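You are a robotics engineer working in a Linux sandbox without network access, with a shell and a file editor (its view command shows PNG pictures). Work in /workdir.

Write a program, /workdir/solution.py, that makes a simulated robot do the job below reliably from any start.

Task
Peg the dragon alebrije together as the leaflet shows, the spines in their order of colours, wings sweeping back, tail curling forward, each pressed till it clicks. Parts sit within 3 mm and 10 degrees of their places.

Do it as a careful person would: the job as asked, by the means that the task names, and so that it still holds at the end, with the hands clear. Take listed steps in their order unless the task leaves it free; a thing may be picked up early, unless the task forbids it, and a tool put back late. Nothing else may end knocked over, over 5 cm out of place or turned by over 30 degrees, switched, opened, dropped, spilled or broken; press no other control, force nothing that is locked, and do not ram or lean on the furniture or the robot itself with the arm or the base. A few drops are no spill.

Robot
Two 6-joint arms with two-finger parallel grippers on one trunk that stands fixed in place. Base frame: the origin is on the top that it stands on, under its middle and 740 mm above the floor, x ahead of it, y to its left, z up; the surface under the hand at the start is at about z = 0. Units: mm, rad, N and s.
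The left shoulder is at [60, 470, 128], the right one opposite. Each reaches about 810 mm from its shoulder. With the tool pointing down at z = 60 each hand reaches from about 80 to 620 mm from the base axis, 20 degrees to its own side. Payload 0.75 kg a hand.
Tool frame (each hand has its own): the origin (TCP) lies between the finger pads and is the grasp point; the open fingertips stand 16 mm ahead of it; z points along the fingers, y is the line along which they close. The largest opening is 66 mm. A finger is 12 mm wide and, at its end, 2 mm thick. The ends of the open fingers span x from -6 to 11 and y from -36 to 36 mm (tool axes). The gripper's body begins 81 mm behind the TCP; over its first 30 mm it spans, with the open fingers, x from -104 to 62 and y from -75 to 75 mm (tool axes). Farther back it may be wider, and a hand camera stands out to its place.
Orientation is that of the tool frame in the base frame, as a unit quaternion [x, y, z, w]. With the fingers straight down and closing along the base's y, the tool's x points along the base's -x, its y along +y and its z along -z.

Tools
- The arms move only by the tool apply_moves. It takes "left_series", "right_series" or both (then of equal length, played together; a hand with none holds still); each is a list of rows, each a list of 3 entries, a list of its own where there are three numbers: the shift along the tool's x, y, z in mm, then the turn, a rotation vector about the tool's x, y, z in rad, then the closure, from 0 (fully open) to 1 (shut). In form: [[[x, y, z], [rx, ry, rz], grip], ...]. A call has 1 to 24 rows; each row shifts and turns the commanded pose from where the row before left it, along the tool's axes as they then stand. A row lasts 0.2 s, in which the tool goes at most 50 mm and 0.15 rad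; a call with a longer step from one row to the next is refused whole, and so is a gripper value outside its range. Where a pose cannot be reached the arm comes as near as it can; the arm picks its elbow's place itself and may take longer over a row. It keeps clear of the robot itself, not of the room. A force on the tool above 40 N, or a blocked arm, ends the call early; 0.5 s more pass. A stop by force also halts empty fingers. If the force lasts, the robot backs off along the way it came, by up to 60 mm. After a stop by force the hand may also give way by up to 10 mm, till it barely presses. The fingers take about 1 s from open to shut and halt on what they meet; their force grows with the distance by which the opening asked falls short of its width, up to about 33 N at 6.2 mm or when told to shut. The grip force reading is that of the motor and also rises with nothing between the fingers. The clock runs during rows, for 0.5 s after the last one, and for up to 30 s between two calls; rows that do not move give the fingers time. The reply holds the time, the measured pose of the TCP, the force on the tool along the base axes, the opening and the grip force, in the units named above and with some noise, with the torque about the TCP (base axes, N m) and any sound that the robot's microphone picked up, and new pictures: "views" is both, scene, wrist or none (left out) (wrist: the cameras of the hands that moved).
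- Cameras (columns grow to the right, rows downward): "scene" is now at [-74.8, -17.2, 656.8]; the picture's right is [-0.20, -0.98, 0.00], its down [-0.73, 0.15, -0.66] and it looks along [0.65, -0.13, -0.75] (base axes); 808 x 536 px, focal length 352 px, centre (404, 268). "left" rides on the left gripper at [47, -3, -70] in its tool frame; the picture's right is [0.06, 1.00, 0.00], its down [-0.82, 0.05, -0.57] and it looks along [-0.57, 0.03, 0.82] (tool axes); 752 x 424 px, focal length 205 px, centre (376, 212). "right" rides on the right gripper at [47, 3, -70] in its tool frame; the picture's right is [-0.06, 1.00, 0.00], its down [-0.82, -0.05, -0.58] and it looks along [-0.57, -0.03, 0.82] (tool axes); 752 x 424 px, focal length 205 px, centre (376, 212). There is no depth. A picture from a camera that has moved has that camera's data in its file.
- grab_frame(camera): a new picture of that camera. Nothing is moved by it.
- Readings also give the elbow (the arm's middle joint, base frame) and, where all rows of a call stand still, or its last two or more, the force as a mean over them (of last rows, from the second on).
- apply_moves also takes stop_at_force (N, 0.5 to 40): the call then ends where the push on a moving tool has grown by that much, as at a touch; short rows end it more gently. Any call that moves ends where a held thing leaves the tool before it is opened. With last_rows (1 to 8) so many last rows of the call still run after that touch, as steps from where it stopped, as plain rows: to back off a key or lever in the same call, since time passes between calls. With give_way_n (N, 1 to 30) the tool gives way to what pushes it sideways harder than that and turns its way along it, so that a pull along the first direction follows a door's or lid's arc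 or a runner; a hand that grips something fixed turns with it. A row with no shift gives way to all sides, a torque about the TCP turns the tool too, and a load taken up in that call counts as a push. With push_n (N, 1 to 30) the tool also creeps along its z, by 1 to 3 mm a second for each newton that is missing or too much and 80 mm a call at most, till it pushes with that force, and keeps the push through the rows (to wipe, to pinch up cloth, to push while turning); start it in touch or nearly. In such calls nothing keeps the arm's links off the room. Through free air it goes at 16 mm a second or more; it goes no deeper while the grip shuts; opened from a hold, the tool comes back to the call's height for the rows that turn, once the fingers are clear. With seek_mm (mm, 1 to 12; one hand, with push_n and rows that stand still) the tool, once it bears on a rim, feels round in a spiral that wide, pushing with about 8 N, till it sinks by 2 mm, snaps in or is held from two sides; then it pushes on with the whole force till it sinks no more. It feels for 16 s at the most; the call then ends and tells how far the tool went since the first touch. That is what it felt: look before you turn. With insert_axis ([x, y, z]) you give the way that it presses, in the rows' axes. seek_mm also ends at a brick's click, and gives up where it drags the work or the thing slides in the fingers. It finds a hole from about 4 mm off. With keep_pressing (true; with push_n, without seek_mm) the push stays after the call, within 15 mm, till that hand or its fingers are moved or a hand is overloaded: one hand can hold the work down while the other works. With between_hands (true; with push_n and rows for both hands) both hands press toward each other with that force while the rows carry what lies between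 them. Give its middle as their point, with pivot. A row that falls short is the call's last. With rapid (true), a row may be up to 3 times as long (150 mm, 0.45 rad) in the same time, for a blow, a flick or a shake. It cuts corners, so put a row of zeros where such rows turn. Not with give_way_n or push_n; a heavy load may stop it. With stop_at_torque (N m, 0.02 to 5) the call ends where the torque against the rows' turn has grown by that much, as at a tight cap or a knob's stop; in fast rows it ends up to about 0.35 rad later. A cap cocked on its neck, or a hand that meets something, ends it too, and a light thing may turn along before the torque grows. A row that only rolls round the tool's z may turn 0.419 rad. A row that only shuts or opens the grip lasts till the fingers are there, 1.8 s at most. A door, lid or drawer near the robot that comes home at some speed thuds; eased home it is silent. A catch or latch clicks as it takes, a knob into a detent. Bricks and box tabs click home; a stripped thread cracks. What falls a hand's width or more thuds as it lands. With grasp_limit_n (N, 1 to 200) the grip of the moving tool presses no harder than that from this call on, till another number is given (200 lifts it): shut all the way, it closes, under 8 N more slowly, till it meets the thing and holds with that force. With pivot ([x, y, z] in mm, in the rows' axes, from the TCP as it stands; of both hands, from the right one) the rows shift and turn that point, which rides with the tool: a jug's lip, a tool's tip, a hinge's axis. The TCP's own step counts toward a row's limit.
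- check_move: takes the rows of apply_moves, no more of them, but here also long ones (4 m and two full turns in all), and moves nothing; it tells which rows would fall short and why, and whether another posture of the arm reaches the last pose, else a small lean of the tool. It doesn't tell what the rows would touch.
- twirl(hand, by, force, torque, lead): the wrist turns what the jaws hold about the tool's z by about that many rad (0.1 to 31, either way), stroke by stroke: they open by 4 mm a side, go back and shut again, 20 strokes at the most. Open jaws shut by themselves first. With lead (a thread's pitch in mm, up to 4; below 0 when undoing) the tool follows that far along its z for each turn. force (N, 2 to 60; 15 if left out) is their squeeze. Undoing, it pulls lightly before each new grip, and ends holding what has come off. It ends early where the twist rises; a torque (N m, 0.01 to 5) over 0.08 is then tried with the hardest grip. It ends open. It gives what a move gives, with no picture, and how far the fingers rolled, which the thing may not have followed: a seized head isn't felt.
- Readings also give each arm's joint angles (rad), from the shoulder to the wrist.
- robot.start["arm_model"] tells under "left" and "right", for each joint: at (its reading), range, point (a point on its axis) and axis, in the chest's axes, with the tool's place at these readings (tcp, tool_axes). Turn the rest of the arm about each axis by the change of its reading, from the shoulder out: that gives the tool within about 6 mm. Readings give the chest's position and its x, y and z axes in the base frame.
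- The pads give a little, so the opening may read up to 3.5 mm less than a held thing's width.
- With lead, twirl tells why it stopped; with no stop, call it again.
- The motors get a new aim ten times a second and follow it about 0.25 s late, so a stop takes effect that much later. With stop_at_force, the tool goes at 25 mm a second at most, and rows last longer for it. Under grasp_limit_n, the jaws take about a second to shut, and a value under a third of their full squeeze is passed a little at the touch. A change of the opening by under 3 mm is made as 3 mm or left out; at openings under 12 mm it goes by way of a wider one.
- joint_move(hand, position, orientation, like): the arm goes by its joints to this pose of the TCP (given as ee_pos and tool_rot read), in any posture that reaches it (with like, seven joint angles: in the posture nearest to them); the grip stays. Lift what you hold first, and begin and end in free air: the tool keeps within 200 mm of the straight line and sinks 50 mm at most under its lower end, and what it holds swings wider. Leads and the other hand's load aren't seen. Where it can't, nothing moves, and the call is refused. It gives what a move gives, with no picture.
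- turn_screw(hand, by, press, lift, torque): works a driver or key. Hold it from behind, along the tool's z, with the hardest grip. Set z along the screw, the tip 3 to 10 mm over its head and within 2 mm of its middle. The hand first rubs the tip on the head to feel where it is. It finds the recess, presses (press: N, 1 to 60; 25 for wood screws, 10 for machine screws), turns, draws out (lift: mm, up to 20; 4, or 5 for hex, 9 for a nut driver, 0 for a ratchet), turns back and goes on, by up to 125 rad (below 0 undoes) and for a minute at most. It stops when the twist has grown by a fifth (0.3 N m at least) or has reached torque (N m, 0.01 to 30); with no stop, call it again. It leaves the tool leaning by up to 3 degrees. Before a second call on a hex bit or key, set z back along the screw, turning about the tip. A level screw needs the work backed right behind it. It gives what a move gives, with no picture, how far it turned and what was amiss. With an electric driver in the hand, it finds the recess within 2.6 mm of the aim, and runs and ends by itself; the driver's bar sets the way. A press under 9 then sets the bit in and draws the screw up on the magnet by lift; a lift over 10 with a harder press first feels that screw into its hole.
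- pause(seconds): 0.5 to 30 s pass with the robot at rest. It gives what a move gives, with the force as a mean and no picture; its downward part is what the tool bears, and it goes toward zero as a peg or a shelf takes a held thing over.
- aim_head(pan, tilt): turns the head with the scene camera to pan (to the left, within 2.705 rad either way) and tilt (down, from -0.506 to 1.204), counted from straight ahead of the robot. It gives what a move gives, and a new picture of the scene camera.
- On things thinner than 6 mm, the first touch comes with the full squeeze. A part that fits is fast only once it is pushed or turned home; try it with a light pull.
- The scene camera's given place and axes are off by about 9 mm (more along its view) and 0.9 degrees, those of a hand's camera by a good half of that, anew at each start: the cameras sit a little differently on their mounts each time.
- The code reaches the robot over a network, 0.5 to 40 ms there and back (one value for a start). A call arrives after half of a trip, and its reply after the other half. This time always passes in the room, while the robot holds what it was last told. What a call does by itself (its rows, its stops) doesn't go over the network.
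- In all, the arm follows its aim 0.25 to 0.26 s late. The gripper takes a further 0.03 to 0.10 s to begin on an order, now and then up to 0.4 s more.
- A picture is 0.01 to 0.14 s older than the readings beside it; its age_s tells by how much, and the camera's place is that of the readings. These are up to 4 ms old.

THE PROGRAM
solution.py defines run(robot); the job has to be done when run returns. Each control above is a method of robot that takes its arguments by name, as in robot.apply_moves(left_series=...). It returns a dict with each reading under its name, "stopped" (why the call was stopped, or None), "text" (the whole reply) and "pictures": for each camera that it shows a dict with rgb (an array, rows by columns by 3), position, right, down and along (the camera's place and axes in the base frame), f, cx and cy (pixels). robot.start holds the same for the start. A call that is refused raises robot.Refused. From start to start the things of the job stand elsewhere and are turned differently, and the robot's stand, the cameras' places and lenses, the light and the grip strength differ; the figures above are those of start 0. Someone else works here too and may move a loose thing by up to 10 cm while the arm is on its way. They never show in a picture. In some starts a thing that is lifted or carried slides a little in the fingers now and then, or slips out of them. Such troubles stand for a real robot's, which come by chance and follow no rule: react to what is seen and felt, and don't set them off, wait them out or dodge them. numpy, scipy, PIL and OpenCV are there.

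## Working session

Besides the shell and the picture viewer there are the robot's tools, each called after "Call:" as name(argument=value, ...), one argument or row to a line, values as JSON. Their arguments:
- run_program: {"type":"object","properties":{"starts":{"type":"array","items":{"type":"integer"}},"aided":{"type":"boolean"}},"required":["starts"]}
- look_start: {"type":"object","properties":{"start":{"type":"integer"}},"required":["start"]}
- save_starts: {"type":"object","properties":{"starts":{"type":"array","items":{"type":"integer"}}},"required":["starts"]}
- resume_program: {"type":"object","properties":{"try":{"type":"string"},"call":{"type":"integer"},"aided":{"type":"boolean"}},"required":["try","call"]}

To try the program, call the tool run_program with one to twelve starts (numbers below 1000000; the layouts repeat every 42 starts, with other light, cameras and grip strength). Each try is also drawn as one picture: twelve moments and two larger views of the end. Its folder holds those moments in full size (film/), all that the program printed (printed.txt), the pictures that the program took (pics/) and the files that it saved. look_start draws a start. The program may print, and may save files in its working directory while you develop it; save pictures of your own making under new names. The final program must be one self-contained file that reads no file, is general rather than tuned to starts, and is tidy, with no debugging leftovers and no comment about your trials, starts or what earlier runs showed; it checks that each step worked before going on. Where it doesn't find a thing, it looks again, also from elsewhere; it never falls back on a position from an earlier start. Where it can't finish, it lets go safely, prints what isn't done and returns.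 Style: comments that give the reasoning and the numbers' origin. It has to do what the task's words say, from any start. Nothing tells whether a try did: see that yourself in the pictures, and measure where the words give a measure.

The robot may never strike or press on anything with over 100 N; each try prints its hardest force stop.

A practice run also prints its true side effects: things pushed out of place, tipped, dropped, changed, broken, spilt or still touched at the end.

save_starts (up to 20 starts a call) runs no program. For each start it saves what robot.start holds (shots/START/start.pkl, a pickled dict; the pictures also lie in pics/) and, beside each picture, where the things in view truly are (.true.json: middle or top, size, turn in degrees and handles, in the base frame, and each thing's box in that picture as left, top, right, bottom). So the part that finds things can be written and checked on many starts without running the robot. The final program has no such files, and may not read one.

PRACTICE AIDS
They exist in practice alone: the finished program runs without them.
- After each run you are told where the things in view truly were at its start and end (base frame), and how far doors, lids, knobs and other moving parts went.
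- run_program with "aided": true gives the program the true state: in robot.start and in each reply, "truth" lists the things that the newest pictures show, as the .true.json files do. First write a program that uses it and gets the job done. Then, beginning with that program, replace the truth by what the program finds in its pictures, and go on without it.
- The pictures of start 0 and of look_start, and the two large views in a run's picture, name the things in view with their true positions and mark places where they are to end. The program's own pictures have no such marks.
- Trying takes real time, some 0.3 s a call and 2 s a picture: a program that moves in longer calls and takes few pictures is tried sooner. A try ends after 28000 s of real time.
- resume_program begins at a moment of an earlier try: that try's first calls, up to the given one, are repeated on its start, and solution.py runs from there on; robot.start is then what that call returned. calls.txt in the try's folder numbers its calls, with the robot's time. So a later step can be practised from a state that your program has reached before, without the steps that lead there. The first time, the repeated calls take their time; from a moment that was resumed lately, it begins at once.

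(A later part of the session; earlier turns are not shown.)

```bash
cd /workdir && sed -n 330,660p src/e_job.py
```

```text
        plates = np.array([[*arm.shoulder[:2], 0, 125] for arm in self.rig.arms])
        tall = self.tall_balls()
        low = np.r_[tall[tall[:, 2] < 190], plates, self.board_balls("left board"), self.board_balls("right board")]
        holds = [(arm, grasp) for arm in free for grasp in grasps]
        low, tall = (balls - [0, 0, 0, squeeze] for balls in (low, tall[tall[:, 2] > 125]))
        return holds and plan_slide(self.rig.place("dragon"), low, tall, holds, wanted, fault)

    def slide(self, arm, grasp, poses):
        planned = self.rig.place("dragon")
        self.park(self.other(arm))
        arm.open_to(66)
        self.approach(arm, "dragon", lambda: arm.towards(self.rig.place("dragon") @ grasp, 85))
        if np.linalg.norm(to6(inv(planned) @ self.rig.place("dragon")) * [1, 1, 0, 0, 0, 150]) > 25:
            raise Trouble("the dragon is not where the slide was planned from")
        target = self.rig.place("dragon") @ grasp
        arm.move(arm.towards(target, 60), shift(z=20) @ target, stride=20)
        arm.hover(target, np.zeros(3), 2.5)
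        arm.open_to(fork(grasp))
        dbg('dragon grip', arm.opening, arm.force)
        start, lag = arm.tool(), inv(arm.read) @ arm.command
        goals = [D @ inv(planned) @ start for D in poses]
        try:
            commands = [arm.reading_for(T) @ lag for T in goals]
            arm.shove(commands)
            # The load leaves the hand up to 15 mm behind: make that up, then take the strain off the arm.
            behind = np.clip(goals[-1][:2, 3] - arm.tool()[:2, 3], -15, 15)
            dbg('slid', behind, d6(inv(goals[-1]) @ arm.tool()), arm.force, arm.opening)
            arm.shove([shift(*share * behind) @ commands[-1] for share in (1, 1, 0.2)])
        finally:
            self.rig.forget("dragon", arm.tool() @ inv(start) @ self.rig.place("dragon"))
            arm.open_to(66)
            picture = arm.rise(100, look=True)["pictures"][arm.name]
        if self.observe(arm, "dragon", picture) is None:
            self.locate(arm, "dragon")
        dbg('slid off by', d6(inv(poses[-1]) @ self.rig.place("dragon")))

    def make_room(self, part):
        """Slide the dragon until the hands reach this part's slot and those of its stage."""
        unfinished = False
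        for _ in range(12):
            stage = [p for p in self.parts if p.state in ("board", "hand") and self.arm_for(p) is self.arm_for(part)
                     and self.needs_hold(p) == self.needs_hold(part)]
            room = min(self.best_grasp(p, self.rig.place("dragon"))[0] for p in stage)
            dbg('room', part.name, round(room))
            if room > 8 and not unfinished:
                return
            self.hold_down(None)
            # The balls are drawn generously: where there is no way between them, they are made smaller.
            legs = self.plan_room(part, 22)
            if not legs and room <= 8:
                legs = self.plan_room(part, 16, 7) or self.plan_room(part, 11, 14)
            if not legs:
                break
            # The dragon strays a little from the plan, so it is looked at again after each stretch.
            (arm, grasp), poses = legs[0]
            count = len(poses) if len(poses) < 13 else 9
            unfinished = len(legs) > 1 or count < len(poses)
            dbg('SLIDE', arm.name, grasp[0, 3], [len(leg[1]) for leg in legs], poses[count - 1][:2, 3], np.degrees(yaw_of(poses[count - 1])))
            self.slide(arm, grasp, poses[:count])
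        if self.best_grasp(part, self.rig.place("dragon"))[0] < 0:
            raise Trouble(f"there is no room to work on the {part.name}")

    def locate(self, arm, thing, *guesses):
        """Look for a thing from well above, and from other sides if need be: at the guessed places, then at its own."""
        places = [*guesses, self.rig.place(thing)]
        point = carry(places[0], [0, 0, 100 if thing == "dragon" else 18])
        for turned in (0, 0.8, -0.8):
            picture = self.look_at(arm, point, self.across(arm, places[0]) + turned, 0, 220)
            for T in places:
                self.rig.forget(thing, T)
                if self.observe(arm, thing, picture) is not None:
                    return
        raise Trouble(f"the {thing} is not where it was")

    def approach(self, arm, thing, goal):
        """Go to a pose over a thing, goal(), and see that the thing is still there."""
        located = False
        for _ in range(3):
            picture = self.travel(arm, goal(), look=True)
            self.check_hold(arm, picture)
            if self.observe(arm, thing, picture) is None and not located:
                self.locate(arm, thing)  # if it does not show from the work pose, this look has to do
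                located = True
            elif np.linalg.norm((goal() - arm.tool())[:2, 3]) < 25:
                return
        raise Trouble(f"the {arm.name} hand does not get over the {thing}")

    # ----- one part -----

    def check_grip(self, part):
        """Fingers that have shut on nothing have lost their part."""
        if part.held and self.arm_for(part).opening < 2.5:
            part.state, part.hold = "lost", None

    def check_hold(self, arm, picture):
        """See how the part in this hand, if any, lies there now."""
        for part in self.parts:
            if part.state == "hand" and self.arm_for(part) is arm:
                self.check_grip(part)
                if part.state == "lost":
                    raise Trouble(f"the {part.name} has slipped out")
                recognised = part.hold.follow(arm.own_view(picture))
                dbg('  held', round(part.hold.quality, 2), part.hold.slide * [1, 57.3], d6(inv(part.hold.first) @ part.hold.pose @ shift(z=-PEG))[[0, 2, 4]] + [0, PEG, 0], arm.opening)
                if not recognised:  # a top-heavy part may have swung far, which a second look could misread
                    part.misses = 2 if part.lean else part.misses + 1
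                    raise Trouble(f"the {part.name} has shifted in the fingers")

    def grip(self, part, grasp):
        """Shut the fingers on a part that stands on its board. Returns how it then lies between them."""
        arm = self.arm_for(part)

        def target(height):
            return shift(z=height) @ part.standing(self.rig.place(part.board)) @ grasp

        arm.open_to(part.opening)
        clear = max(p.top[1] for p in self.on_board(part.board)) + 45 - grasp[2, 3]
        self.approach(arm, part.board, lambda: target(max(clear, 85)))
        arm.move(target(clear), target(40), stride=20)
        before = target(0)
        self.observe(arm, part.board)
        if np.linalg.norm(to6(inv(before) @ target(0)) * [1, 1, 0, 0, 0, 100]) > 4:  # a twisted peg would jam
            raise Trouble(f"two looks at the {part.board} do not agree")
        arm.hover(target(0), np.zeros(3), 0.9)
        try:
            picture = arm.open_to(0, look=True)["pictures"][arm.name]
            dbg('closed', arm.opening, arm.force, d6(inv(target(0)) @ arm.tool()))
            part.misses = (part.misses + 1) * (arm.opening < 2.5)
            if abs(arm.opening - part.thickness + 1) > 3:
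                raise Trouble(f"the {part.name} is not between the fingers")
        except Trouble:
            arm.open_to(part.opening)
            raise
        return Hold(part, gripped(part.standing(self.rig.place(part.board)), grasp, arm.tool()), arm.own_view(picture))

    def draw_out(self, arm):
        """A hand cannot work right beside its arm's foot. Where a part stands there, draw its board out by another."""
        board = arm.name + " board"
        for _ in range(2):
            B, parts = self.rig.place(board), self.on_board(board)
            room = {p: foot_clearance(arm, p.standing(B) @ p.grasps[0], p.opening) for p in parts}
            handles = [p for p in parts if room[p] > 12]
            if not handles or min(room.values()) > 4:
                return
            way = min(parts, key=room.get).standing(B)[:2, 3] - arm.shoulder[:2]
            way *= min(15 - min(room.values()), 22) / np.linalg.norm(way)  # twice that is still under 5 cm
            # A pull in line with the board's middle turns it least.
            part = min(handles, key=lambda p: abs(np.linalg.det([(p.standing(B) - B)[:2, 3], way])))
            others = np.r_[self.tall_balls(), self.dragon_balls(self.rig.place("dragon"))]
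            self.hold_down(None)
            self.park(self.other(arm))
            self.grip(part, max(part.grasps, key=lambda grasp: min(room_at(arm, part.standing(B) @ grasp, others), 25)))
            start = arm.tool()
            try:
                for _ in range(2):  # the second time makes up what friction has kept back
                    arm.shove([shift(*np.r_[way, 0] + (start - arm.tool())[:3, 3]) @ arm.command])
                    dbg('DRAWN', part.name, way, (arm.tool() - start)[:3, 3], arm.force, arm.opening)
            finally:
                self.rig.forget(board, shift(*(arm.tool() - start)[:2, 3]) @ self.rig.place(board))
                arm.open_to(part.opening)
            arm.rise(100)
            self.locate(arm, board)

    def pick(self, part):
        arm = self.arm_for(part)
        self.rig.clicked = False
        part.hold = self.grip(part, self.best_grasp(part, self.rig.place("dragon"))[1])
        part.state, part.dots = "hand", part.hold.dots
        start, board = arm.tool(), inv(arm.tool()) @ self.rig.place(part.board)
        if part.lean:  # a leaning peg binds in its socket
            peg = part.standing(self.rig.place(part.board)) @ shift(z=-PEG / 2)
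            arm.jump(peg @ turn(y=-part.lean / 2) @ inv(peg) @ arm.command)
        picture = arm.rise(80, look=True)["pictures"][arm.name]
        self.rig.touch(part.board)
        self.check_hold(arm, picture)
        lying, lifted = (stands_out(arm.view(picture), T) for T in (self.rig.place(part.board), arm.tool() @ board))
        dbg('  board', round(1000 * lying), round(1000 * lifted))
        if lifted < lying + 0.01:
            self.observe(arm, part.board, picture)
            return
        arm.move(shift(z=4) @ start, stride=6)
        self.rig.forget(part.board)
        # Where the board has dropped off on the way down, the peg now stands on top of it, and the part is kept.
        if arm.tool()[2, 3] < start[2, 3] + 9:
            arm.open_to(part.opening)
            part.state, part.hold = "board", None
        raise Trouble(f"the board came up with the {part.name}")

    def insert(self, part):
        """Set the peg half way into its slot, feeling round where it meets the rim."""
        arm = self.arm_for(part)

        def target(x, y, height):
            return part.seated(self.rig.place("dragon")) @ shift(x, y, height + PEG) @ inv(part.hold.pose)

        def depth():
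            return PEG - (inv(part.seated(self.rig.place("dragon"))) @ arm.tool() @ part.hold.pose)[2, 3]

        # Where the camera would look past an end of the dragon, the first look is taken from nearer its middle.
        eye = carry(inv(self.rig.place("dragon")) @ target(0, 0, 0), EYE)[0]
        self.approach(arm, "dragon", lambda: target(np.clip(eye, -140, 130) - eye, 0, 64))
        arm.move(target(0, 0, 55), target(0, 0, 24), stride=20)
        for x, y in FEELING:
            picture = arm.look()
            self.check_hold(arm, picture)
            self.observe(arm, "dragon", picture)
            arm.hover(target(x, y, 4), carry(part.hold.pose, [0, 0, -PEG]), 0.55)
            step, free = depth() - 3.5, min(arm.force[2], 5)
            log = [depth()]  # dbg(
            # The rim stops the tip at a depth of about 1 mm; friction alone may hold the arm up too.
            for _ in range(7):
                arm.jump(shift(z=step) @ arm.command)
                log += [depth(), arm.force[2]]  # dbg(
                step = -2
                if depth() > 6.5 or arm.force[2] > free + (4 if depth() < 4 else 8):
                    break
            dbg('PECK', part.name, (x, y), round(free), np.array(log))
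            self.rig.touch("dragon")
            if depth() > 6.5 or self.rig.clicked:
                part.misses = 0
                return
            part.hold.knock()
            arm.rise(25)
        part.misses += 1
        raise Trouble(f"the {part.name} did not find its slot")

    def slant(self, part):
        """Straight down, a push near either end would tip the dragon, unless it is held.

        So it is slanted toward the middle of the feet (x = 30): by 20 degrees at the tail, too little to slide them.
        """
        return 0 if self.holder else (30 - SLOTS[part.slot, 0]) / 310

    def push(self, part, forces, floor, slant=0.0, plumb=False):
        """Press harder and harder until a click, or until the TCP is less than floor mm over the slot. Then let go."""
        arm = self.arm_for(part)
        command, start = arm.command, arm.tool()
        way = (inv(start) @ self.rig.place("dragon"))[:3, :3] @ [slant, 0, -1] / np.hypot(slant, 1)
        self.rig.touch("dragon")
        try:
            for force in forces:
                if self.rig.clicked or arm.tool()[2, 3] < SLOTS[part.slot, 2] + floor:
                    break
                # The soft arm gives sideways under load, which cocks a part that is pressed on top: steer that back.
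                back = plumb * np.clip((inv(arm.tool()) @ start)[:3, 3], [-3, -3, 0], [3, 3, 0])
                arm.play([[back.round(1).tolist(), [0, 0, 0], arm.grip]] + arm.still(5),
                         push_n=force, insert_axis=way.round(3).tolist())
                dbg('  press', force, round(start[2, 3] - arm.tool()[2, 3], 1), arm.force, arm.opening)
            arm.jump(command @ shift(z=(inv(start) @ arm.tool())[2, 3] + 2))
        finally:  # whatever happens, the hand must not lift the dragon by this part
            if arm.opening > 1:
                arm.open_to(part.thickness + 22)
            part.state, part.hold = "home" if self.rig.clicked else "slot", None

    def press_in_grip(self, part):
        # The fingers begin to slip at about 24 N, and their tips are to stay 3 mm up. A horn, on which they slip
        # sooner, is only let down into its hole.
        self.push(part, () if part.name == "horn" else FORCES[:-1], 16 + 3, self.slant(part))
        self.arm_for(part).rise(part.top[1] + 30)

    def turn_back(self, part, grasp, spin):
        """A horn may have rolled between the pads or on the hole's rim. While it is loose, that is undone."""
        arm, around = self.arm_for(part), np.r_[self.tall_balls(), arm_balls(self.holder, self.holder.tool())]
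        command, start, spin = arm.command, arm.tool(), 0.8 * spin  # a little less, so as not to overshoot
        dbg('SPUN', round(np.degrees(spin)), [round(np.degrees(wrap(np.radians(t['yaw']) - yaw_of(self.rig.place('dragon'))))) for t in _LOG[-1].get('truth', []) if 'horn' in t['name'] and np.linalg.norm((t['centre'] - arm.tool()[:3, 3])[:2]) < 12])
        # Where the hand has no room to turn that way, it takes hold from further round. 3 degrees are let be.
        for ahead in (0, spin / 2, spin) if abs(spin) > 0.05 else ():
            begin, end = (inv(grasp) @ turn(z=angle) @ grasp for angle in (ahead, ahead - spin))
            if min(room_at(arm, start @ begin, around), room_at(arm, start @ end, around)) > 0:
                if ahead:
                    arm.open_to(part.opening)
                    arm.jump(command @ begin)
                    arm.open_to(0)
                arm.jump(command @ end)
                dbg('  turned from', np.degrees(ahead), arm.opening, arm.force)
                return

    def press_on_cone(self, part):
        """A horn's point is too small to press on. Fingers that shut on its steep upper part wedge there instead."""
        arm, grasp = self.arm_for(part), shift(z=26) @ part.grasps[0]

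        def target():
            return part.seated(self.rig.place("dragon")) @ grasp

        arm.open_to(part.opening)
        self.approach(arm, "dragon", lambda: shift(z=44) @ target())
        arm.hover(target(), np.array([2.5, 0, 16]), 0.9)
        picture = arm.open_to(0, look=True)["pictures"][arm.name]
        dbg('cone', arm.opening, arm.force)
        if arm.opening < 2:
            part.misses += 1
            raise Trouble("the horn is not between the fingers")
        self.turn_back(part, grasp, part.dots.spin(arm.own_view(picture), inv(grasp)))
        self.push(part, FORCES, 34)
        arm.rise(50)

    def press_on_top(self, part):
        """Where the part slips in the grip before it clicks, the shut fingertips press on its top."""
        arm, grasp = self.arm_for(part), self.best_grasp(part, self.rig.place("dragon"))[1]

        def target(height, lean):
            top = part.seated(self.rig.place("dragon")) @ shift(part.top[0], 0, part.top[1])
            out = arm.outward(top)
            axes = turn(lean * out[1], -lean * out[0]) @ top @ turn(z=yaw_of(grasp @ DOWN)) @ DOWN
            return frame(axes[:3, :3], top[:3, 3]) @ shift(-2.5, 0, -18 - height)

        # Far out, a tall part's top is only reached with the wrist leaning toward the shoulder.
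        lean = next((lean for lean in (0, 0.07, 0.14, 0.21) if arm.slack(target(36, lean)) > 0), 0.28)
        arm.open_to(30)
        self.approach(arm, "dragon", lambda: target(30, lean))
        arm.open_to(0)
        arm.hover(target(8, lean), np.array([2.5, 0, 18]), 0.7)
        floor = part.top[1] + 18 - 6  # shut fingertips reach 18 mm ahead; 6 mm under its top, they have missed the part
        if part.name == "tail":
            # The arm is far stiffer along its own line than across it. There the full slant would drag the tip
            # 12 mm and jam the peg; a good half of it is enough to keep the feet down.
            in_line = abs(arm.outward(arm.tool()) @ self.rig.place("dragon")[:2, 0])
            self.push(part, FORCES, floor, self.slant(part) * (1 - 0.45 * in_line))
        else:
            self.push(part, FORCES, floor, plumb=True)
        part.misses += arm.tool()[2, 3] < SLOTS[part.slot, 2] + floor
        arm.rise(30)

    def hold_down(self, arm):
        """Let this arm's fingertips press the rump onto the table; with None, neither."""
        if self.holder not in (None, arm):
            holder, self.holder = self.holder, None
            self.rig.touch("dragon")
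            holder.jump(holder.command)
            holder.rise(60)
        if arm is not self.holder:
            self.park(self.other(arm))
```

```bash
cd /workdir && sed -n 660,975p src/e_job.py
```

```text
            self.park(self.other(arm))
            arm.open_to(16)
            self.approach(arm, "dragon", lambda: shift(z=60) @ self.rig.place("dragon") @ BACK)
            arm.move(shift(z=25) @ self.rig.place("dragon") @ BACK)
            arm.hover(shift(z=8) @ self.rig.place("dragon") @ BACK, np.zeros(3), 2)
            self.holder = arm
            arm.play(arm.still(6), push_n=7, keep_pressing=True)
            self.rig.touch("dragon")
            dbg('hold', arm.force, d6(inv(self.rig.place("dragon") @ BACK) @ arm.tool()))
            if np.linalg.norm((arm.tool() - self.rig.place("dragon") @ BACK)[:3, 3]) > 9:
                raise Trouble(f"the {arm.name} hand has missed the rump")

    def mount(self, part):
        arm = self.arm_for(part)
        if part.state == "board":
            self.draw_out(self.left)
            self.draw_out(self.right)
        if part.state != "slot":
            self.make_room(part)
        self.hold_down(self.other(arm) if self.needs_hold(part) else None)
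        if not self.holder:
            self.park(self.other(arm))
        if part.state == "board":
            self.pick(part)
        if part.state == "hand":
            self.insert(part)
            self.press_in_grip(part)
        if part.state == "slot" and part.name == "horn":
            self.press_on_cone(part)
        if part.state == "slot":
            self.press_on_top(part)
        if part.state != "home":
            raise Trouble(f"the {part.name} has not clicked")

    # ----- a part that has slipped -----

    def meet(self, first, options):
        """Bring one hand to where the other can come to it, both leaning as little as may be.

        Each option is a pose of the second hand in the first one's tool frame. Returns the one chosen.
        """
        second = self.other(first)
        self.park(second)
        turns = np.array([turn(z=yaw) @ turn(y=lean) @ DOWN @ turn(z=roll)
                          for yaw, roll in lattice(*[np.arange(0, 6.2, 0.26)] * 2) for lean in (0.5, 0.8, 1.1)])
        poses = np.concatenate([shift(x, y, 290) @ turns for x, y in lattice((200, 260, 320), (-60, 0, 60))])
        balls, best = self.all_balls(None), (0, None, None)
        for option in options:
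            pairs = (first, poses), (second, poses @ option), (second, poses @ option @ shift(z=-100))
            merit = np.min([np.minimum(arm.slack(T), 0.3) * (1 - T[:, 2, 2]) for arm, T in pairs], axis=0)
            # Each wrist stays on its own side.
            merit *= np.all([arm.side * (T[:, 1, 3] - arm.hand * T[:, 1, 2]) > 90 for arm, T in pairs], axis=0)
            free = (k for k in np.argsort(-merit)[:300] if all(clearance(arm, T[k], balls) > 40 for arm, T in pairs))
            k = next(free, None)
            if k is not None and merit[k] > best[0]:
                best = merit[k], poses[k], option
        if best[1] is None:
            raise Trouble("the hands have no room to meet")
        dbg('meet', first.name, round(best[0], 2), best[1][:3, 3], best[1][:3, 2], (best[1] @ best[2])[:3, 2])
        self.travel(first, best[1])
        return best[2]

    def seize(self, arm, target, width, feel=False):
        """Go ahead along the fingers to a pose and shut them on something that wide.

        With feel, they go the last 7 mm in steps, and up to 5 mm beyond, until they touch the table.
        """
        start, opening = arm.command, arm.opening
        try:
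            arm.move(target @ shift(z=-20), stride=15)
            arm.hover(target @ shift(z=-7 * feel), np.zeros(3), 1.2)
            free = min(arm.force[2], 5)
            for _ in range(4 * feel):
                if arm.force[2] < free + 4:
                    arm.jump(arm.command @ shift(z=3))
            arm.open_to(0)
            dbg('seized', arm.name, arm.opening, arm.force, d6(inv(target) @ arm.tool()))
            if abs(arm.opening - width + 1) > 3:
                raise Trouble(f"the {arm.name} fingers have missed")
        except Trouble:
            arm.open_to(opening)
            arm.play(arm.rows([start], 15))
            raise

    def take_peg(self, arm, part, T, faces):
        """Shut the fingers on the peg of a part that shows its face at about T."""
        arm.open_to(FETCHING)
        picture = self.travel(arm, T @ part.by_peg(T) @ shift(15, 0, -75), look=True)
        T = fit_faces(faces + [self.face(arm.view(picture), part)], T @ inv(part.flat), 25, [0], 0.3)
        dbg('  peg', truth_off(part, T))
        grasp = part.by_peg(T)
        arm.move(T @ grasp @ shift(z=-45))
        self.seize(arm, T @ grasp, PEG_WIDTH, feel=True)
        part.state, part.hand, part.hold, part.peg = "by its peg", arm.name, None, gripped(T, grasp, arm.tool())

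    def hand_over(self, part):
        """Pass a part that is held by its peg to the other hand, which takes it as from the board."""
        giver, taker = self.arm_for(part), self.other(self.arm_for(part))
        grasp = self.best_grasp(part, self.rig.place("dragon"), taker)[1]
        grasp = shift(z=max(30 - grasp[2, 3], 0)) @ grasp  # the fingertips of the two hands stay 15 mm apart
        self.meet(giver, [part.peg @ grasp])
        taker.open_to(44)
        target = giver.tool() @ part.peg @ grasp
        self.travel(taker, target @ shift(z=-part.top[1] - 10))
        self.seize(taker, target, part.thickness)
        view = giver.view(giver.look())
        pose = gripped(giver.tool() @ part.peg, grasp, other_hand(view, taker.tool(), taker.opening))
        giver.open_to(34)
        part.state, part.hand, part.hold = "hand", taker.name, Hold(part, pose, taker.own_view(taker.look()))
        part.dots, part.misses = part.hold.dots, 0
        part.hold.least = Hold.FAINT  # light and background of a leaning hand are unlike those at work
        giver.move(giver.tool() @ shift(z=-80), stride=15)
        dbg('  handed', truth_off(part, taker.tool() @ part.hold.pose), d6(grasp @ pose))

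    def relieve(self, part):
        """The other hand looks at the face of a part that has shifted in the fingers, and takes it by its peg."""
        arm, helper = self.arm_for(part), self.other(self.arm_for(part))
        # The plane between the pads is looked at from either side, from far enough to show a whole wing.
        planes = [shift(z=15) @ frame([[0, side, 0], [0, 0, side], [1, 0, 0]]) for side in (-1, 1)]
        eye = self.meet(arm, [plane @ shift(z=165) @ DOWN for plane in planes])
        face = self.face(helper.view(self.travel(helper, arm.tool() @ eye, look=True)), part)
        T = fit_faces([face], arm.tool() @ eye @ DOWN @ shift(z=-165), 70, (0,))
        pose = inv(arm.tool()) @ T
        dbg('  examined', truth_off(part, T), d6(pose))
        self.meet(arm, [pose @ part.by_peg(T)])
        self.take_peg(helper, part, arm.tool() @ pose, [])
        arm.open_to(36)
        arm.move(arm.tool() @ shift(z=-100), stride=15)

    def lay_down(self, part):
        """Let go of a held part on the freest spot of the table, leaning, so that it comes to lie on a face."""
        self.get_clear()
        arm = self.arm_for(part)
        balls = self.all_balls(arm)
        spots = [shift(x, arm.side * y, 28) @ DOWN @ turn(x=0.5)
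                 for x, y in lattice(range(200, 481, 40), range(100, 471, 40))]
        spot = max(spots, key=lambda T: min(room_at(arm, T, balls), foot_clearance(arm, T, 66), 90) - 0.01 * T[0, 3])
        self.travel(arm, shift(z=110) @ spot)
        try:
            arm.move(spot, stride=8, stop_at_force=6)
        except Trouble:  # it has touched down
            pass
        part.state, part.hold = "lost", None
        arm.open_to(40)
        arm.rise(120)

    def face(self, view, part, afar=False):
        """A picture of a part, less the other parts of its colour and, from afar, all else that is painted."""
        D = self.rig.place("dragon")
        rims = [placed(p.standing(self.rig.place(p.board)) if p.state == "board" else p.seated(D), p.balls)
                for p in self.parts if p.state in ("board", "slot", "home") and (afar or p.colour == part.colour)]
        # A part's balls line its rim, so they are repeated further in.
        known = [rim + share * (rim.mean(0) - rim) + [0, 0, 0, 6] for rim in rims for share in (0, 0.4, 0.8)]
        return Face(view, part, np.concatenate([self.tall_balls()] + known + [placed(D, DRAGON)] * afar))

    def inspect(self, part, middle):
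        """A close look at a place, from two sides and from above: the hand, its pictures and the part's hull."""
        eye, faces = min(self.rig.arms, key=lambda arm: np.linalg.norm(arm.shoulder - middle)), []
        yaw = np.arctan2(*(middle - eye.shoulder)[1::-1])
        self.park(self.other(eye))
        for turned, pitch in ((0.9, -0.1), (-0.9, -0.1), (0, GAZE)):
            faces.append(self.face(eye.view(self.look_at(eye, middle, yaw + turned, pitch, 200)), part))
            points = hull(faces, middle, placed(self.rig.place("dragon"), DRAGON))
            dbg('  hull', len(points), points.mean(0) if len(points) else '')
            if len(points) < 20:  # a quarter of the smallest part
                raise Trouble(f"no {part.name} lies there")
            if len(faces) > 1:
                middle = points.mean(0)
        return eye, faces, points

    def find_fallen(self, part):
        """Look with the head, then from above the board and the dragon. Returns what a close look shows, or None."""
        own = getattr(self, part.board.split()[0])
        for arm, thing in ((None, None), (own, part.board), (own, "dragon"), (self.other(own), "dragon")):
            try:
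                view = self.overview
                if arm:
                    T = self.rig.place(thing)
                    self.park(self.other(arm))
                    arm.open_to(66)
                    view = arm.view(self.look_at(arm, T[:3, 3], self.across(arm, T), 0, 340))
                rating, middle = self.face(view, part, afar=True).blot()
                dbg('fallen', thing, round(rating, 2), middle)
                if rating > 0.1:
                    return self.inspect(part, middle)
            except Trouble as trouble:
                print(trouble)
                dbg('TROUBLE', trouble)
        return None

    def free_grasp(self, part, grasps, low, wanted):
        """The arm and grasp with most room among the things over a height; at about equal room, the wanted arm."""
        balls = self.all_balls(None)
        balls = balls[balls[:, 2] + balls[:, 3] > low] - [0, 0, 0, 5]  # the fingers are thinner than their boxes

        def room(arm, grasp):
            on_the_way = min(room_at(arm, grasp @ shift(z=z), balls) for z in (0, -75))
            return min(foot_clearance(arm, grasp, FETCHING), on_the_way)

        arm, grasp = max(((arm, grasp) for arm in self.rig.arms for grasp in grasps),
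                         key=lambda option: min(room(*option), 15) + (option[0] is wanted))
        dbg('  room', arm.name, room(arm, grasp))
        if room(arm, grasp) < 0:
            raise Trouble(f"the {part.name} lies where no hand can take it")
        self.park(self.other(arm))
        return arm, grasp

    def fetch(self, part, eye, faces, points):
        """Take a fallen part: by its peg where it lies flat, by its faces where it stands on edge."""
        middle, (spread, axes) = points.mean(0), np.linalg.eigh(np.cov(points[:, :2].T))
        dbg('  width', np.sqrt(12 * spread), np.percentile(points[:, 2], (5, 95)))
        # An even strip is sqrt(12) standard deviations wide.
        if part.name != "horn" and np.sqrt(12 * spread[0]) < part.thickness + 8:
            height = max(np.percentile(points[:, 2], 95) - 25, 20)
            over = shift(*middle[:2], height) @ turn(z=np.arctan2(axes[1, 1], axes[0, 1]))
            grasps = over @ DOWN, over @ turn(z=np.pi) @ DOWN
            arm, grasp = self.free_grasp(part, grasps, height - 16, self.arm_for(part))
            arm.open_to(FETCHING)
            self.travel(arm, shift(z=75) @ grasp)
            self.seize(arm, grasp, part.thickness)
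            part.state, part.hand = "askew", arm.name
        else:
            T = fit_faces(faces, shift(*middle[:2]), 40, part.thickness / 2 + np.arange(0, 19, 6))
            dbg('  lies', truth_off(part, T))
            arm, _ = self.free_grasp(part, [T @ part.by_peg(T)], T[2, 3] + 3, self.other(self.arm_for(part)))
            self.take_peg(arm, part, T, faces if arm is eye else [])
        arm.rise(120)

    def pick_up(self, part):
        """Search for a part that is not where it should be, and fetch it."""
        found = self.find_fallen(part)
        in_socket = carry(part.standing(self.rig.place(part.board)), part.rim.mean(0))
        if found and np.linalg.norm(found[2].mean(0) - in_socket) > 12:
            part.state = "lost"
            self.fetch(part, *found)
        elif part.state == "lost":  # it may have slid back into its socket; the next grip will tell
            part.state, part.hand = "board", part.board.split()[0]

    def regain(self, part):
        """After a trouble, get a part that has slipped into a proper grip again. Two misses also count as a slip."""
        self.check_grip(part)
        astray = part.misses > 1
        part.misses %= 2
        if astray and part.state == "hand":
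            part.state, part.hold = "askew", None
        if part.state == "lost" or astray and part.state in ("board", "slot"):
            self.pick_up(part)
        try:
            if part.state == "askew":
                self.relieve(part)
            if part.state == "by its peg":
                self.hand_over(part)
        except Trouble:
            part.misses += 1
            if part.misses > 1 and part.held:  # the hands do not manage it in this grip
                self.lay_down(part)
            raise

    # ----- the whole -----

    def get_clear(self):
        self.hold_down(None)
        for arm in self.rig.arms:
            self.park(arm)

    def recover(self):
        """Get clear, and see whether anything has been moved."""
        self.get_clear()
        for thing, T in self.survey().items():
            change = to6(inv(self.rig.place(thing)) @ T)
            dbg('survey', thing, d6(inv(self.rig.place(thing)) @ T))
            if np.linalg.norm(change[:2]) > 16 or abs(change[5]) > 0.13:
                arm = min(self.rig.arms, key=lambda arm: np.linalg.norm(arm.shoulder - T[:3, 3]))
                self.locate(arm, thing, T)
                self.park(arm)

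    def persist(self, part):
        """Mount a part, taking it up again after each trouble."""
        for attempt in range(8):
            dbg('=====', part.name, part.state)
            try:
                if attempt:
                    self.recover()
                    self.regain(part)
                if part.state != "home":
                    self.mount(part)
                return
            except Trouble as trouble:
                print(f"{part.name}: {trouble}")
                dbg('TROUBLE', trouble)

    def assemble(self):
        """The order is binding, so the work ends at a part that cannot be mounted."""
        self.prepare()
        for part in self.parts:
            self.persist(part)
            if part.state != "home":
                return

    def let_go(self):
        for part in self.parts:
            if part.held:
                self.lay_down(part)

    def work(self):
        for step in (self.assemble, self.let_go, self.get_clear):
            try:
                step()
            except Trouble as trouble:
                print(trouble)
        missing = [p.name for p in self.parts if p.state != "home"]
        print("Not done: " + ", ".join(missing) if missing else "All parts have clicked home.")


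def run(robot):
    Job(robot).work()
```

```bash
cd /workdir && sed -n 1,320p src/c_rig.py
```

```text
# ---------------------------------------------------------------------------
# The arms, and what is learnt about their errors
# ---------------------------------------------------------------------------


class Trouble(Exception):
    """A step did not go as planned; the job looks round and takes it up again."""


class Refusal(Trouble):
    """The robot has refused a call; nothing has moved."""


class Rattle(Trouble):
    """A call has ended because something came loose from the fingers."""


class Arm:
    """One arm. Its "read" poses are those of the motors; "true" ones are corrected by the cameras."""

    def __init__(self, rig, name, first):
        start = rig.robot.start
        model = start["arm_model"][name]
        points = np.array(model["point"], float)
        self.rig, self.name = rig, name
        self.side = 1 if name == "left" else -1
        # Its share of the filter: 6 joint offsets, the foot's tilt, the camera's mount and its lens.
        self.errors = slice(first, first + 15)
        self.shoulder = points[1] + start["chest position"]
        self.upper, self.fore = np.linalg.norm(points[3] - points[1]), np.linalg.norm(points[5] - points[3])
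        self.hand = np.linalg.norm(model["tcp"] - points[5])
        upper = points[3] - points[1]
        self.crank = np.arctan2(upper @ np.cross(model["axis"][1], [0, 0, 1]), upper[2]) - model["at"][1]
        self.take(start)
        self.command, self.grip, self.lags = self.read, 0.0, []
        self.mount = inv(self.read) @ camera_pose(start["pictures"][name])
        self.fingers = inv(self.mount)  # in the camera's frame

    def take(self, reply):
        axes = Rotation.from_quat(reply[self.name + "_tool_rot"]).as_matrix()
        self.read = frame(axes, reply[self.name + "_ee_pos"])
        self.opening, self.angles = reply[self.name + "_grip_width"], list(reply[self.name + "_joint angles"])
        self.force = np.array(reply.get(self.name + "_mean force", reply[self.name + "_force"]), float)

    def forward(self, q):
        T = shift(*self.shoulder) @ turn(z=q[0]) @ turn(y=q[1] + self.crank) @ shift(z=self.upper)
        T = T @ turn(y=q[2] - self.crank) @ shift(z=self.fore)
        return T @ turn(z=q[3]) @ turn(y=q[4]) @ turn(z=q[5]) @ shift(z=self.hand)

    def joints(self, T):
        """Elbow-up joint angles for a pose or a stack of them; beyond reach, those of the stretched arm."""
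        x, y, z = np.moveaxis(T[..., :3, 3] - self.hand * T[..., :3, 2] - self.shoulder, -1, 0)
        bend = (x * x + y * y + z * z - self.upper ** 2 - self.fore ** 2) / (2 * self.upper * self.fore)
        azimuth, bend = np.arctan2(y, x), np.arccos(np.clip(bend, -1, 1))
        at_shoulder = np.arctan2(self.fore * np.sin(bend), self.upper + self.fore * np.cos(bend))
        lean = np.arctan2(np.hypot(x, y), z) - at_shoulder
        # The rows of the tool's axes, turned back through the waist and then through the forearm's slope.
        u, v, w = np.moveaxis(T[..., :3, :3], (-2, -1), (0, 1))
        u, v = np.cos(azimuth) * u + np.sin(azimuth) * v, np.cos(azimuth) * v - np.sin(azimuth) * u
        u, w = np.cos(lean + bend) * u - np.sin(lean + bend) * w, np.cos(lean + bend) * w + np.sin(lean + bend) * u
        return np.array([azimuth, lean - self.crank, bend + self.crank, np.arctan2(v[2], u[2]),
                         np.arccos(np.clip(w[2], -1, 1)), np.arctan2(w[1], -w[0])])

    def slack(self, T):
        """Least room (rad) to a joint's limit, the stretched elbow or the straight wrist."""
        q = (self.joints(T).T - self.rig.state[self.errors][:6]).T
        return np.min([q[1] + 1.8, 1.22 - q[1], q[2] - 0.4, 3.1 - q[2], 2.0 - abs(q[3]),
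                       q[4] - 0.15, 2.199 - q[4], 3.05 - abs(q[5])], axis=0)

    def camera(self, read=None, state=None):
        read = self.read if read is None else read
        error = (self.rig.state if state is None else state)[self.errors]
        q, foot = self.joints(read), shift(*self.shoulder) @ turn(*error[6:8]) @ shift(*-self.shoulder)
        return foot @ self.forward(q + error[:6]) @ inv(self.forward(q)) @ read @ self.mount @ from6(error[8:14])

    def tool(self, read=None):
        return self.camera(read) @ self.fingers

    def reading_for(self, target):
        read = target
        for _ in range(3):
            read = read @ inv(self.tool(read)) @ target
        return read

    def view(self, picture):
        return View(picture, self.camera(), self.zoom)

    def own_view(self, picture):
        """The picture as a view in the tool frame."""
        return View(picture, inv(self.fingers), self.zoom)

    @property
    def zoom(self):
        return 1 + self.rig.state[self.errors][-1]

    def outward(self, T):
        """The level direction from the shoulder to a pose."""
        way = T[:2, 3] - self.shoulder[:2]
        return way / np.linalg.norm(way)

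    def links(self, T):
        """Shoulder, elbow and wrist."""
        azimuth, lean = self.joints(T)[:2] + [0, self.crank]
        up = np.array([np.cos(azimuth) * np.sin(lean), np.sin(azimuth) * np.sin(lean), np.cos(lean)])
        return np.array([self.shoulder, self.shoulder + self.upper * up, carry(T, [0, 0, -self.hand])])

    def path(self, start, goals, stride=30.0, swing=0.13):
        """Poses along straight lines through the goals; the wrist turns the way that its joints allow."""
        poses = []
        for goal in goals:
            q0, q1, way = self.joints(start), self.joints(goal), goal[:3, 3] - start[:3, 3]
            direct = to6(inv(start) @ goal)
            by_joints = max(np.linalg.norm(direct[3:]), abs(q1[5] - q0[5])) > 0.6

            def between(share):
                T = self.forward(q0 + share * (q1 - q0)) if by_joints and share < 1 else start @ from6(share * direct)
                return frame(T[:3, :3], start[:3, 3] + share * way)

            probe = [between(s) for s in np.linspace(0, 1, 7)]
            turning = 6 * max(np.linalg.norm(to6(inv(a) @ b)[3:]) for a, b in zip(probe, probe[1:]))
            count = int(np.ceil(max(np.linalg.norm(way) / stride, turning / swing) - 0.01))
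            poses += [between(k / count) for k in range(1, count + 1)]
            start = goal
        return poses

    def rows(self, goals, stride=30.0, swing=0.13):
        rows, here = [], self.command
        for pose in self.path(here, goals, stride, swing):
            wrist = carry(pose, [0, 0, -self.hand]) - self.shoulder
            beyond = max(1 - (self.upper + self.fore - 4) / np.linalg.norm(wrist), 0)  # the elbow stays a little bent
            step = to6(inv(here) @ shift(*-beyond * wrist) @ pose)
            step[:3] = step[:3].round(1)  # as the robot rounds them
            rows.append([step[:3].tolist(), step[3:].tolist(), self.grip])
            here = here @ from6(step)
        return rows

    def still(self, count):
        return [[[0, 0, 0], [0, 0, 0], self.grip] for _ in range(count)]

    def play(self, rows, look=False, **options):
        """Send rows, 24 to a call."""
        for k in range(0, len(rows), 24):
            views = "wrist" if look and k + 24 >= len(rows) else "none"
            reply = self.rig.call("apply_moves", views=views, **{self.name + "_series": rows[k:k + 24]}, **options)
            for row in rows[k:k + 24]:
                self.command = self.command @ from6(row[0] + row[1])
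            self.heed(reply)
            if "out of reach" in reply["text"]:
                self.by_joints(self.read)  # rows count from the command, which is no longer known
                raise Trouble(f"the {self.name} arm fell short")
        return reply

    def heed(self, reply):
        """After a stop, the robot's command is where the tool is."""
        if reply["stopped"]:
            self.command = self.read
            kind = Rattle if "left the tool" in reply["stopped"] else Trouble
            raise kind(f"the {self.name} arm was stopped ({reply['stopped']})")

    def move(self, *targets, stride=30.0, rest=1, **options):
        return self.play(self.rows([self.reading_for(t) for t in targets], stride) + self.still(rest), **options)

    def shove(self, commands):
        """Go slowly through poses. A thing that rattles in the half-open fingers ends a call; then go on from there."""
        poses = self.path(self.command, commands, 8, 0.05)
        while poses:
            try:
                return self.play(self.rows(poses, 12, 0.1) + self.still(1))
            except Rattle:
                poses = poses[np.argmin([np.linalg.norm((T - self.read)[:2, 3]) for T in poses]) + 1:]

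    def jump(self, command):
        """A short move, by the joints: that repeats to 0.2 mm, while rows scatter by a millimetre."""
        try:
            self.by_joints(command)
        except Refusal:  # close to the arm's own foot, only rows are taken
            dbg('REFUSED', command[:3, 3])
            self.play(self.rows([command]) + self.still(1))

    def by_joints(self, command):
        command = frame(command[:3, :3], command[:3, 3].round())  # the robot takes whole millimetres
        reply = self.rig.call("joint_move", hand=self.name, position=command[:3, 3].tolist(), like=self.angles,
                              orientation=Rotation.from_matrix(command[:3, :3]).as_quat().round(4).tolist())
        self.command = command
        self.heed(reply)

    def lag(self):
        return wrap(self.joints(self.command) - self.joints(self.read))

    def lower(self, command):
        """Come down on a pose from above and from one side, so that friction leaves the same lag each time."""
        x, y = self.outward(command)
        self.jump(shift(3 * y, -3 * x, 16) @ command)
        self.jump(command)

    def hover(self, target, point, within):
        """Bring the tool to a true pose, with its given point (tool frame) less than so many mm off sideways."""
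        # Friction leaves the tool up to a centimetre high or low, much as it did at the last hover near here.
        read, goal = self.reading_for(target), carry(target, point)
        log = []  # dbg(
        q = self.joints(read)
        lag = next((lag for place, lag in self.lags[::-1] if np.linalg.norm(place - goal) < 60), self.lag())
        command, touches = self.forward(q + lag) @ inv(self.forward(q)) @ read, 0
        for attempt in range(7):
            self.lower(command)
            error, tilt = goal - carry(self.tool(), point), to6(target @ inv(self.tool()))[3:]
            log.append(error.round(1).tolist())  # dbg(
            touches += self.force[2] > 13  # friction alone reads about 5 N
            if np.linalg.norm(error) > 14 or np.linalg.norm(tilt) > 0.09 or touches > 2:
                raise Trouble(f"something is in the {self.name} hand's way")
            if attempt < 2 and np.linalg.norm(tilt) > 0.012:
                command = frame(turn(*tilt)[:3, :3] @ command[:3, :3],
                                self.command[:3, 3] + target[:3, 3] - self.tool()[:3, 3])
            elif np.linalg.norm(error[:2]) < within + 0.05 * attempt and -2.2 < error[2] < 1.5:
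                break
            else:
                command = shift(*error) @ (self.command if attempt < 3 else command)
        self.lags.append((goal, self.lag()))
        dbg('  hover', log, np.degrees(tilt))

    def rise(self, height, **options):
        """Straight up after a descent: shoulder, elbow and wrist first turn back through their friction."""
        q = self.joints(self.command)
        self.jump(shift(z=4) @ self.forward(q + [0, -0.015, -0.018, 0, 0.008, 0]) @ inv(self.forward(q)) @ self.command)
        self.jump(shift(z=14) @ self.command)
        return self.play(self.rows([self.towards(self.command, height - 18)], 20) + self.still(1), **options)

    def towards(self, T, height):
        """The pose so much higher, or as high as the arm reaches straight above it."""
        return next((shift(z=z) @ T for z in np.arange(height, 0, -5) if self.slack(shift(z=z) @ T) > 0), T)

    def open_to(self, width, **options):
        self.grip = float(np.clip(1 - width / 66, 0, 1))
        try:
            return self.play(self.still(2), **options)
        except Rattle:
            return self.play(self.still(2), **options)

    def look(self):
        return self.play(self.still(1), look=True)["pictures"][self.name]


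class Rig:
    """The robot, with a Kalman filter over its errors and the places of the things on the table."""
    THINGS = {"dragon": slice(30, 33), "left board": slice(33, 36), "right board": slice(36, 39)}

    def __init__(self, robot):
        self.robot, self.clicked = robot, False
        self.left, self.right = self.arms = Arm(self, "left", 0), Arm(self, "right", 15)
        self.reset()

    def reset(self):
        self.state = np.zeros(39)
        # The stated errors: a few degrees over the joints, half a degree and some mm in a camera's mount.
        arm = [0.015, 0.015, 0.015, 0.03, 0.03, 0.04] + [0.007] * 2 + [7] * 3 + [0.006] * 3 + [0.008]
        self.covariance = np.diag(np.array(arm * 2 + [30, 30, 0.2] * 3, float) ** 2)

    def call(self, name, **arguments):
        try:
            reply = getattr(self.robot, name)(**arguments)
        except self.robot.Refused as refusal:
            raise Refusal(f"the robot refused a move ({refusal})") from None
        self.clicked |= "snap" in reply["text"]
        for arm in self.arms:
            if arm.name + "_ee_pos" in reply:
                arm.take(reply)
        return reply

    def place(self, thing):
        return on_table(*self.state[self.THINGS[thing]])

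    def forget(self, thing, T=None):
        """Treat a thing as moved, to T if that is given."""
        part = self.THINGS[thing]
        if T is not None:
            self.state[part] = T[0, 3], T[1, 3], yaw_of(T)
        self.covariance[part, :] = self.covariance[:, part] = 0
        self.covariance[part, part] = np.diag([30.0, 30.0, 0.2]) ** 2

    def touch(self, thing):
        """A thing that was touched may have slid by a few millimetres."""
        part = self.THINGS[thing]
        self.covariance[part, part] += np.diag([2.0, 2.0, 0.015]) ** 2

    def update(self, eye, thing, seen, evidence):
        """Take in a thing's pose as seen in the frame of a camera.

        Returns False where it fits no flat place on the table, as when the thing is tilted.
        """
        part, zoom, size = self.THINGS[thing], eye.zoom, len(self.state)

        def misfit(x):
            change = to6(inv(eye.camera(state=x) @ from6(x[size:]) @ seen) @ on_table(*x[part]))
            return evidence @ np.r_[change, (1 + x[eye.errors][-1]) / zoom - 1, 1]

        # A single camera pose scatters by about 0.3 mm and 0.1 degrees round the model.
        scatter = np.diag([0.35] * 3 + [0.002] * 3) ** 2
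        for moved in (False, True):
            if moved:
                self.forget(thing, eye.camera() @ seen)
            x = self.state
            for _ in range(2):
                r, J = jacobian(misfit, np.r_[x, np.zeros(6)])
                H = J[:, :size]
                r = r + H @ (self.state - x)
                S = H @ self.covariance @ H.T + J[:, size:] @ scatter @ J[:, size:].T + np.eye(7)
                gain = self.covariance @ H.T @ np.linalg.inv(S)
                x = self.state - gain @ r
            if r @ np.linalg.solve(S, r) < 27:  # chi-square of 7 values, passed once in 3000
                self.state, self.covariance = x, self.covariance - gain @ S @ gain.T
                return True
        return False

    def spread(self, eye, thing):
        """Standard deviations of a thing's expected pose before a camera, allowing for a small push."""
        part, T = self.THINGS[thing], inv(eye.camera()) @ self.place(thing)
        _, J = jacobian(lambda x: to6(inv(eye.camera(state=x) @ T) @ on_table(*x[part])), self.state)
        return np.sqrt(np.diag(J @ self.covariance @ J.T) + np.array([8, 8, 0.7, 0.004, 0.004, 0.05]) ** 2)
```

```bash
cd /workdir && grep -n "^class \|^def " src/d_room.py && sed -n '/^class Part/,/^def leaflet_steps/p;/^class Hold/,/^class [A-Z]/p' src/d_room.py | head -c 14000; cat dev/r8.py
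```

```text
8:class Part:
52:def leaflet_steps():
82:class Dots:
103:class Hold:
189:class Face:
240:def hull(faces, around, balls):
251:def fit_faces(faces, plane, within, heights, swing=np.pi):
281:def placed(T, balls):
285:def string_of_balls(a, b, radius):
303:def from_hand(T, points, opening):
310:def foot_clearance(arm, T, opening):
315:def clearance(arm, T, balls, opening=30.0):
324:def room_at(arm, T, balls):
329:def arm_balls(arm, T):
342:def fork(grasp):
347:def axle(grasp):
355:def plan_slide(start, low, tall, holds, wanted, fault):
class Part:
    """One part: its socket on the board, its slot in the dragon, its outline (x, z) and how it is taken."""

    def __init__(self, name, colour, hand, socket, slot, outline, thickness, grips, opening, top, lean=0.0, yaw=0.0):
        self.name, self.colour, self.hand, self.socket, self.slot = name, colour, hand, socket, slot
        self.board = hand + " board"
        self.thickness, self.opening, self.top, self.yaw = thickness, opening, top, yaw
        # A grip is (x, z, yaw, pitch); pitch lifts the camera. The pads' middle lies 2.5 mm from the TCP toward it.
        self.grasps = [shift(x, 0, z) @ turn(z=a) @ turn(y=b) @ DOWN @ shift(-2.5) for x, z, a, b in grips]
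        self.lean = lean  # top-heavy parts lean in their loose sockets, about the peg's middle
        corners = np.array([(x, 0, z) for x, z in outline], float)
        self.rim = np.concatenate([np.linspace(a, b, int(np.linalg.norm(b - a) / 0.1), endpoint=False)
                                   for a, b in zip(corners, np.roll(corners, -1, axis=0))])
        self.balls = np.c_[self.rim[::50], np.full(len(self.rim[::50]), thickness / 2)]
        self.balls[:, [0, 2]] += 2.5 * np.sign(self.balls[:, [0, 2]].mean(0) - self.balls[:, [0, 2]])
        self.flat = turn(x=-np.pi / 2) @ shift(*-self.rim.mean(0))  # lying on a face, round the origin
        # Then "hand", "slot" and, after the click, "home". After a slip: "lost", held "askew" or held "by its peg".
        self.state = "board"
        self.hold = self.dots = self.peg = None
        self.misses = 0  # how often in a row it has not been where it should: in the fingers, or over the slot

    @property
    def held(self):
        return self.state in ("hand", "askew", "by its peg")

    def standing(self, board):
        peg = board @ shift(*self.socket, BOARD[0, 2] - PEG / 2)
        return peg @ turn(y=self.lean) @ shift(z=PEG / 2) @ turn(z=self.yaw)

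    def seated(self, dragon):
        return dragon @ shift(*SLOTS[self.slot]) @ turn(z=self.yaw)

    def by_peg(self, T):
        """A grasp on the peg's narrow sides, from the face that is up in pose T, the part pointing toward the camera.

        The fingertips stay 3 mm short of the other face, on which the part may be lying.
        """
        side = -np.sign(T[2, 1])
        return frame([[0, side, 0], [0, 0, side], [1, 0, 0]], (0, 0, -8)) @ shift(-2.5, 0, self.thickness / 2 - 19)


SPINE_SOCKETS = [(-50, 30), (-25, -30), (50, 30), (75, -30), (-75, -30), (0, 30), (25, -30)]


def leaflet_steps():
class Hold:
    """How a part lies between the fingers, followed in the pictures of the hand's own camera.

    Where the grip gives, the part sinks by its weight, and a top-heavy one also swings round the pads.
    The camera sees it edge on: its ends and dots give directions, and the width of the edge gives distance.
    """
    FAINT = 0.35  # a likeness that a part in place never falls to

    def __init__(self, part, pose, view):
        self.first = self.pose = pose  # in the tool frame, as is the view
        self.round, top_heavy = part.name == "horn", part.lean > 0
        # A change of light or background alone leaves a likeness of 0.5, or 0.75 on a large part.
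        # The pose is updated above the first figure, and the grip is given up below the second.
        self.plain, self.least = (0.67, 0.67) if top_heavy else (0.6, self.FAINT)
        # To undo a swing of over 12 degrees, the hand would have to lean into the parts that are already mounted.
        # A still larger swing looks like deep sinking.
        self.limits = (10, 0.21) if top_heavy else np.inf
        self.dots = Dots(view, pose) if self.round else None
        self.slide = np.zeros(2)  # sunk (mm) and swung (rad)
        self.slides = lattice(np.arange(-1, 14, 0.5), np.arange(0, 0.33, 0.01) if top_heavy else [0])
        eye = carry(inv(pose), view.pose[:3, 3]) * [1, 0, 1]
        ray = part.rim - eye
        angle, distance = np.arctan2(ray[:, 0], -ray[:, 2]), np.linalg.norm(ray, axis=1)
        # One row of points a pixel, on the nearest edge, and 12 rows and a millimetre beyond the outline.
        # Of a horn only the middle strip is taken: its flanks look alike however it swings.
        rows = np.rint((angle - angle.min()) * view.f).astype(int)
        depth = np.full(rows.max() + 1, np.inf)
        np.minimum.at(depth, rows, distance)
        beyond = np.pad(np.zeros((len(depth) - 4, 11), bool), ((14, 14), (2, 2)), constant_values=True)
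        depth = np.pad(ndimage.minimum_filter1d(depth, 3), 12, mode="edge")
        angle = angle.min() + (np.arange(len(depth)) - 12) / view.f
        middle = eye + depth[:, None] * np.c_[np.sin(angle), 0 * angle, -np.cos(angle)]
        half_width = 1.5 if self.round else part.thickness / 2 + 1
        points = middle[:, None] + np.outer(np.linspace(-1, 1, 15), [0, half_width, 0])
        # What is nearer than about 25 mm shows black.
        shown = view.holds(view.project(points, pose), 10).all(1) & (carry(inv(view.pose) @ pose, middle)[:, 2] > 25)
        self.points, self.beyond = points[shown], beyond[shown]
        self.pad = carry(inv(pose), [2.5, 0, 14])  # the pads pinch hardest at their tips
        self.reference = view.sample(view.project(self.points, pose), self.likeness(view))

    def likeness(self, view):
        """A map that is 1 on the part's plain paint, in light or shade, and 0 on its dots and most else."""
        uv = view.project(self.points[:, 5:10][~self.beyond[:, 7]], self.pose)
        bright = view.rgb.sum(2)
        tint = cv2.GaussianBlur((view.rgb - bright[..., None] / 3) / (bright[..., None] + 25), (0, 0), 0.8)
        own = np.median(view.sample(uv, tint), axis=(0, 1))
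        off = np.linalg.norm(tint - own, axis=2)
        if self.round:  # a white horn takes on the table's tint, so its brightness has to help
            level = bright / np.median(view.sample(uv, bright))
            return np.float32(np.exp(-(off / 0.045) ** 4) * ramp(level, 2, 1.5) * ramp(level, 0.3, 0.55))
        beside = cv2.morphologyEx(bright, cv2.MORPH_CLOSE, np.ones((13, 1)))
        allowed = 0.06 + 0.35 * np.linalg.norm(own)
        return np.float32(np.exp(-(off / allowed) ** 4) * ramp(bright / (beside + 1), 0.4, 0.9))

    def knock(self):
        """Each pad holds a round part at one point only, so a knock on its peg swings it either way."""
        if self.round:
            self.slides = lattice(self.slide[:1], np.arange(-0.4, 0.4, 0.01))

    def moved(self, slide, roll=0.0):
        return self.first @ shift(*self.pad - [0, 0, slide[0]]) @ turn(roll, slide[1]) @ shift(*-self.pad)

    def follow(self, view):
        """Update the pose from a new picture, if that is plain enough. Returns whether the grip is still of use."""
        like = self.likeness(view)

        def seen(slide, roll):
            return view.sample(view.project(self.points, self.moved(slide, roll)), like)

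        def misfit(slide, roll):
            more = seen(slide, roll) - self.reference
            weight = np.where(self.beyond & (more > 0), 0.25, 1)  # something of the same colour may lie behind
            return np.mean(weight * np.tanh(more / 0.5) ** 2) + 0.003 * np.sum(np.abs(slide - self.slide) / [3, 0.07])

        # The socket held the part a degree or so askew in the first picture; that must not be taken for a swing.
        best = self.slide
        for _ in range(2):
            roll = min(np.arange(-0.03, 0.031, 0.0025), key=lambda roll: misfit(best, roll))
            best = min(self.slides, key=lambda slide: misfit(slide, roll))
        alike = np.corrcoef(seen(best, roll).ravel(), self.reference.ravel())[0, 1]
        self.quality = alike  # dbg(
        if alike > self.plain:
            self.slide, self.pose = best, self.moved(best)
        return alike > self.least and np.all(self.slide < self.limits)


class Face:
def run(robot):
    import glob,re
    for f in glob.glob('/workdir/runs/067_*/dbg.txt'):
        folder=f.split('/')[-2]
        for n,t in re.findall(r'\[(\d+) (\d+)\] =====',open(f).read()):
            n,t=int(n),int(t)
            if abs(t-robot.start['time'])>3: continue
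            try: d=_pk.load(open(f'/workdir/runs/{folder}/snap_{n}.pkl','rb'))
            except FileNotFoundError: continue
            if all(np.abs(d['arms'][i]['read'][:3,3]-robot.start[h+'_ee_pos']).max()<6 for i,h in enumerate(('left','right'))): break
        else: continue
        break
    else: print('no match');return
    job=restore(robot,folder+'/',n)
    for a in job.rig.arms: a.take(robot.start)
    todo=[p for p in job.parts if p.state!='home'][:3]
    for p in todo:
        job.persist(p)
        if p.state!='home':
            try: job.let_go();job.get_clear()
            except Trouble: pass
            p.state='gone'
    job.get_clear()
    print(folder,[(p.name,p.state) for p in todo])
```

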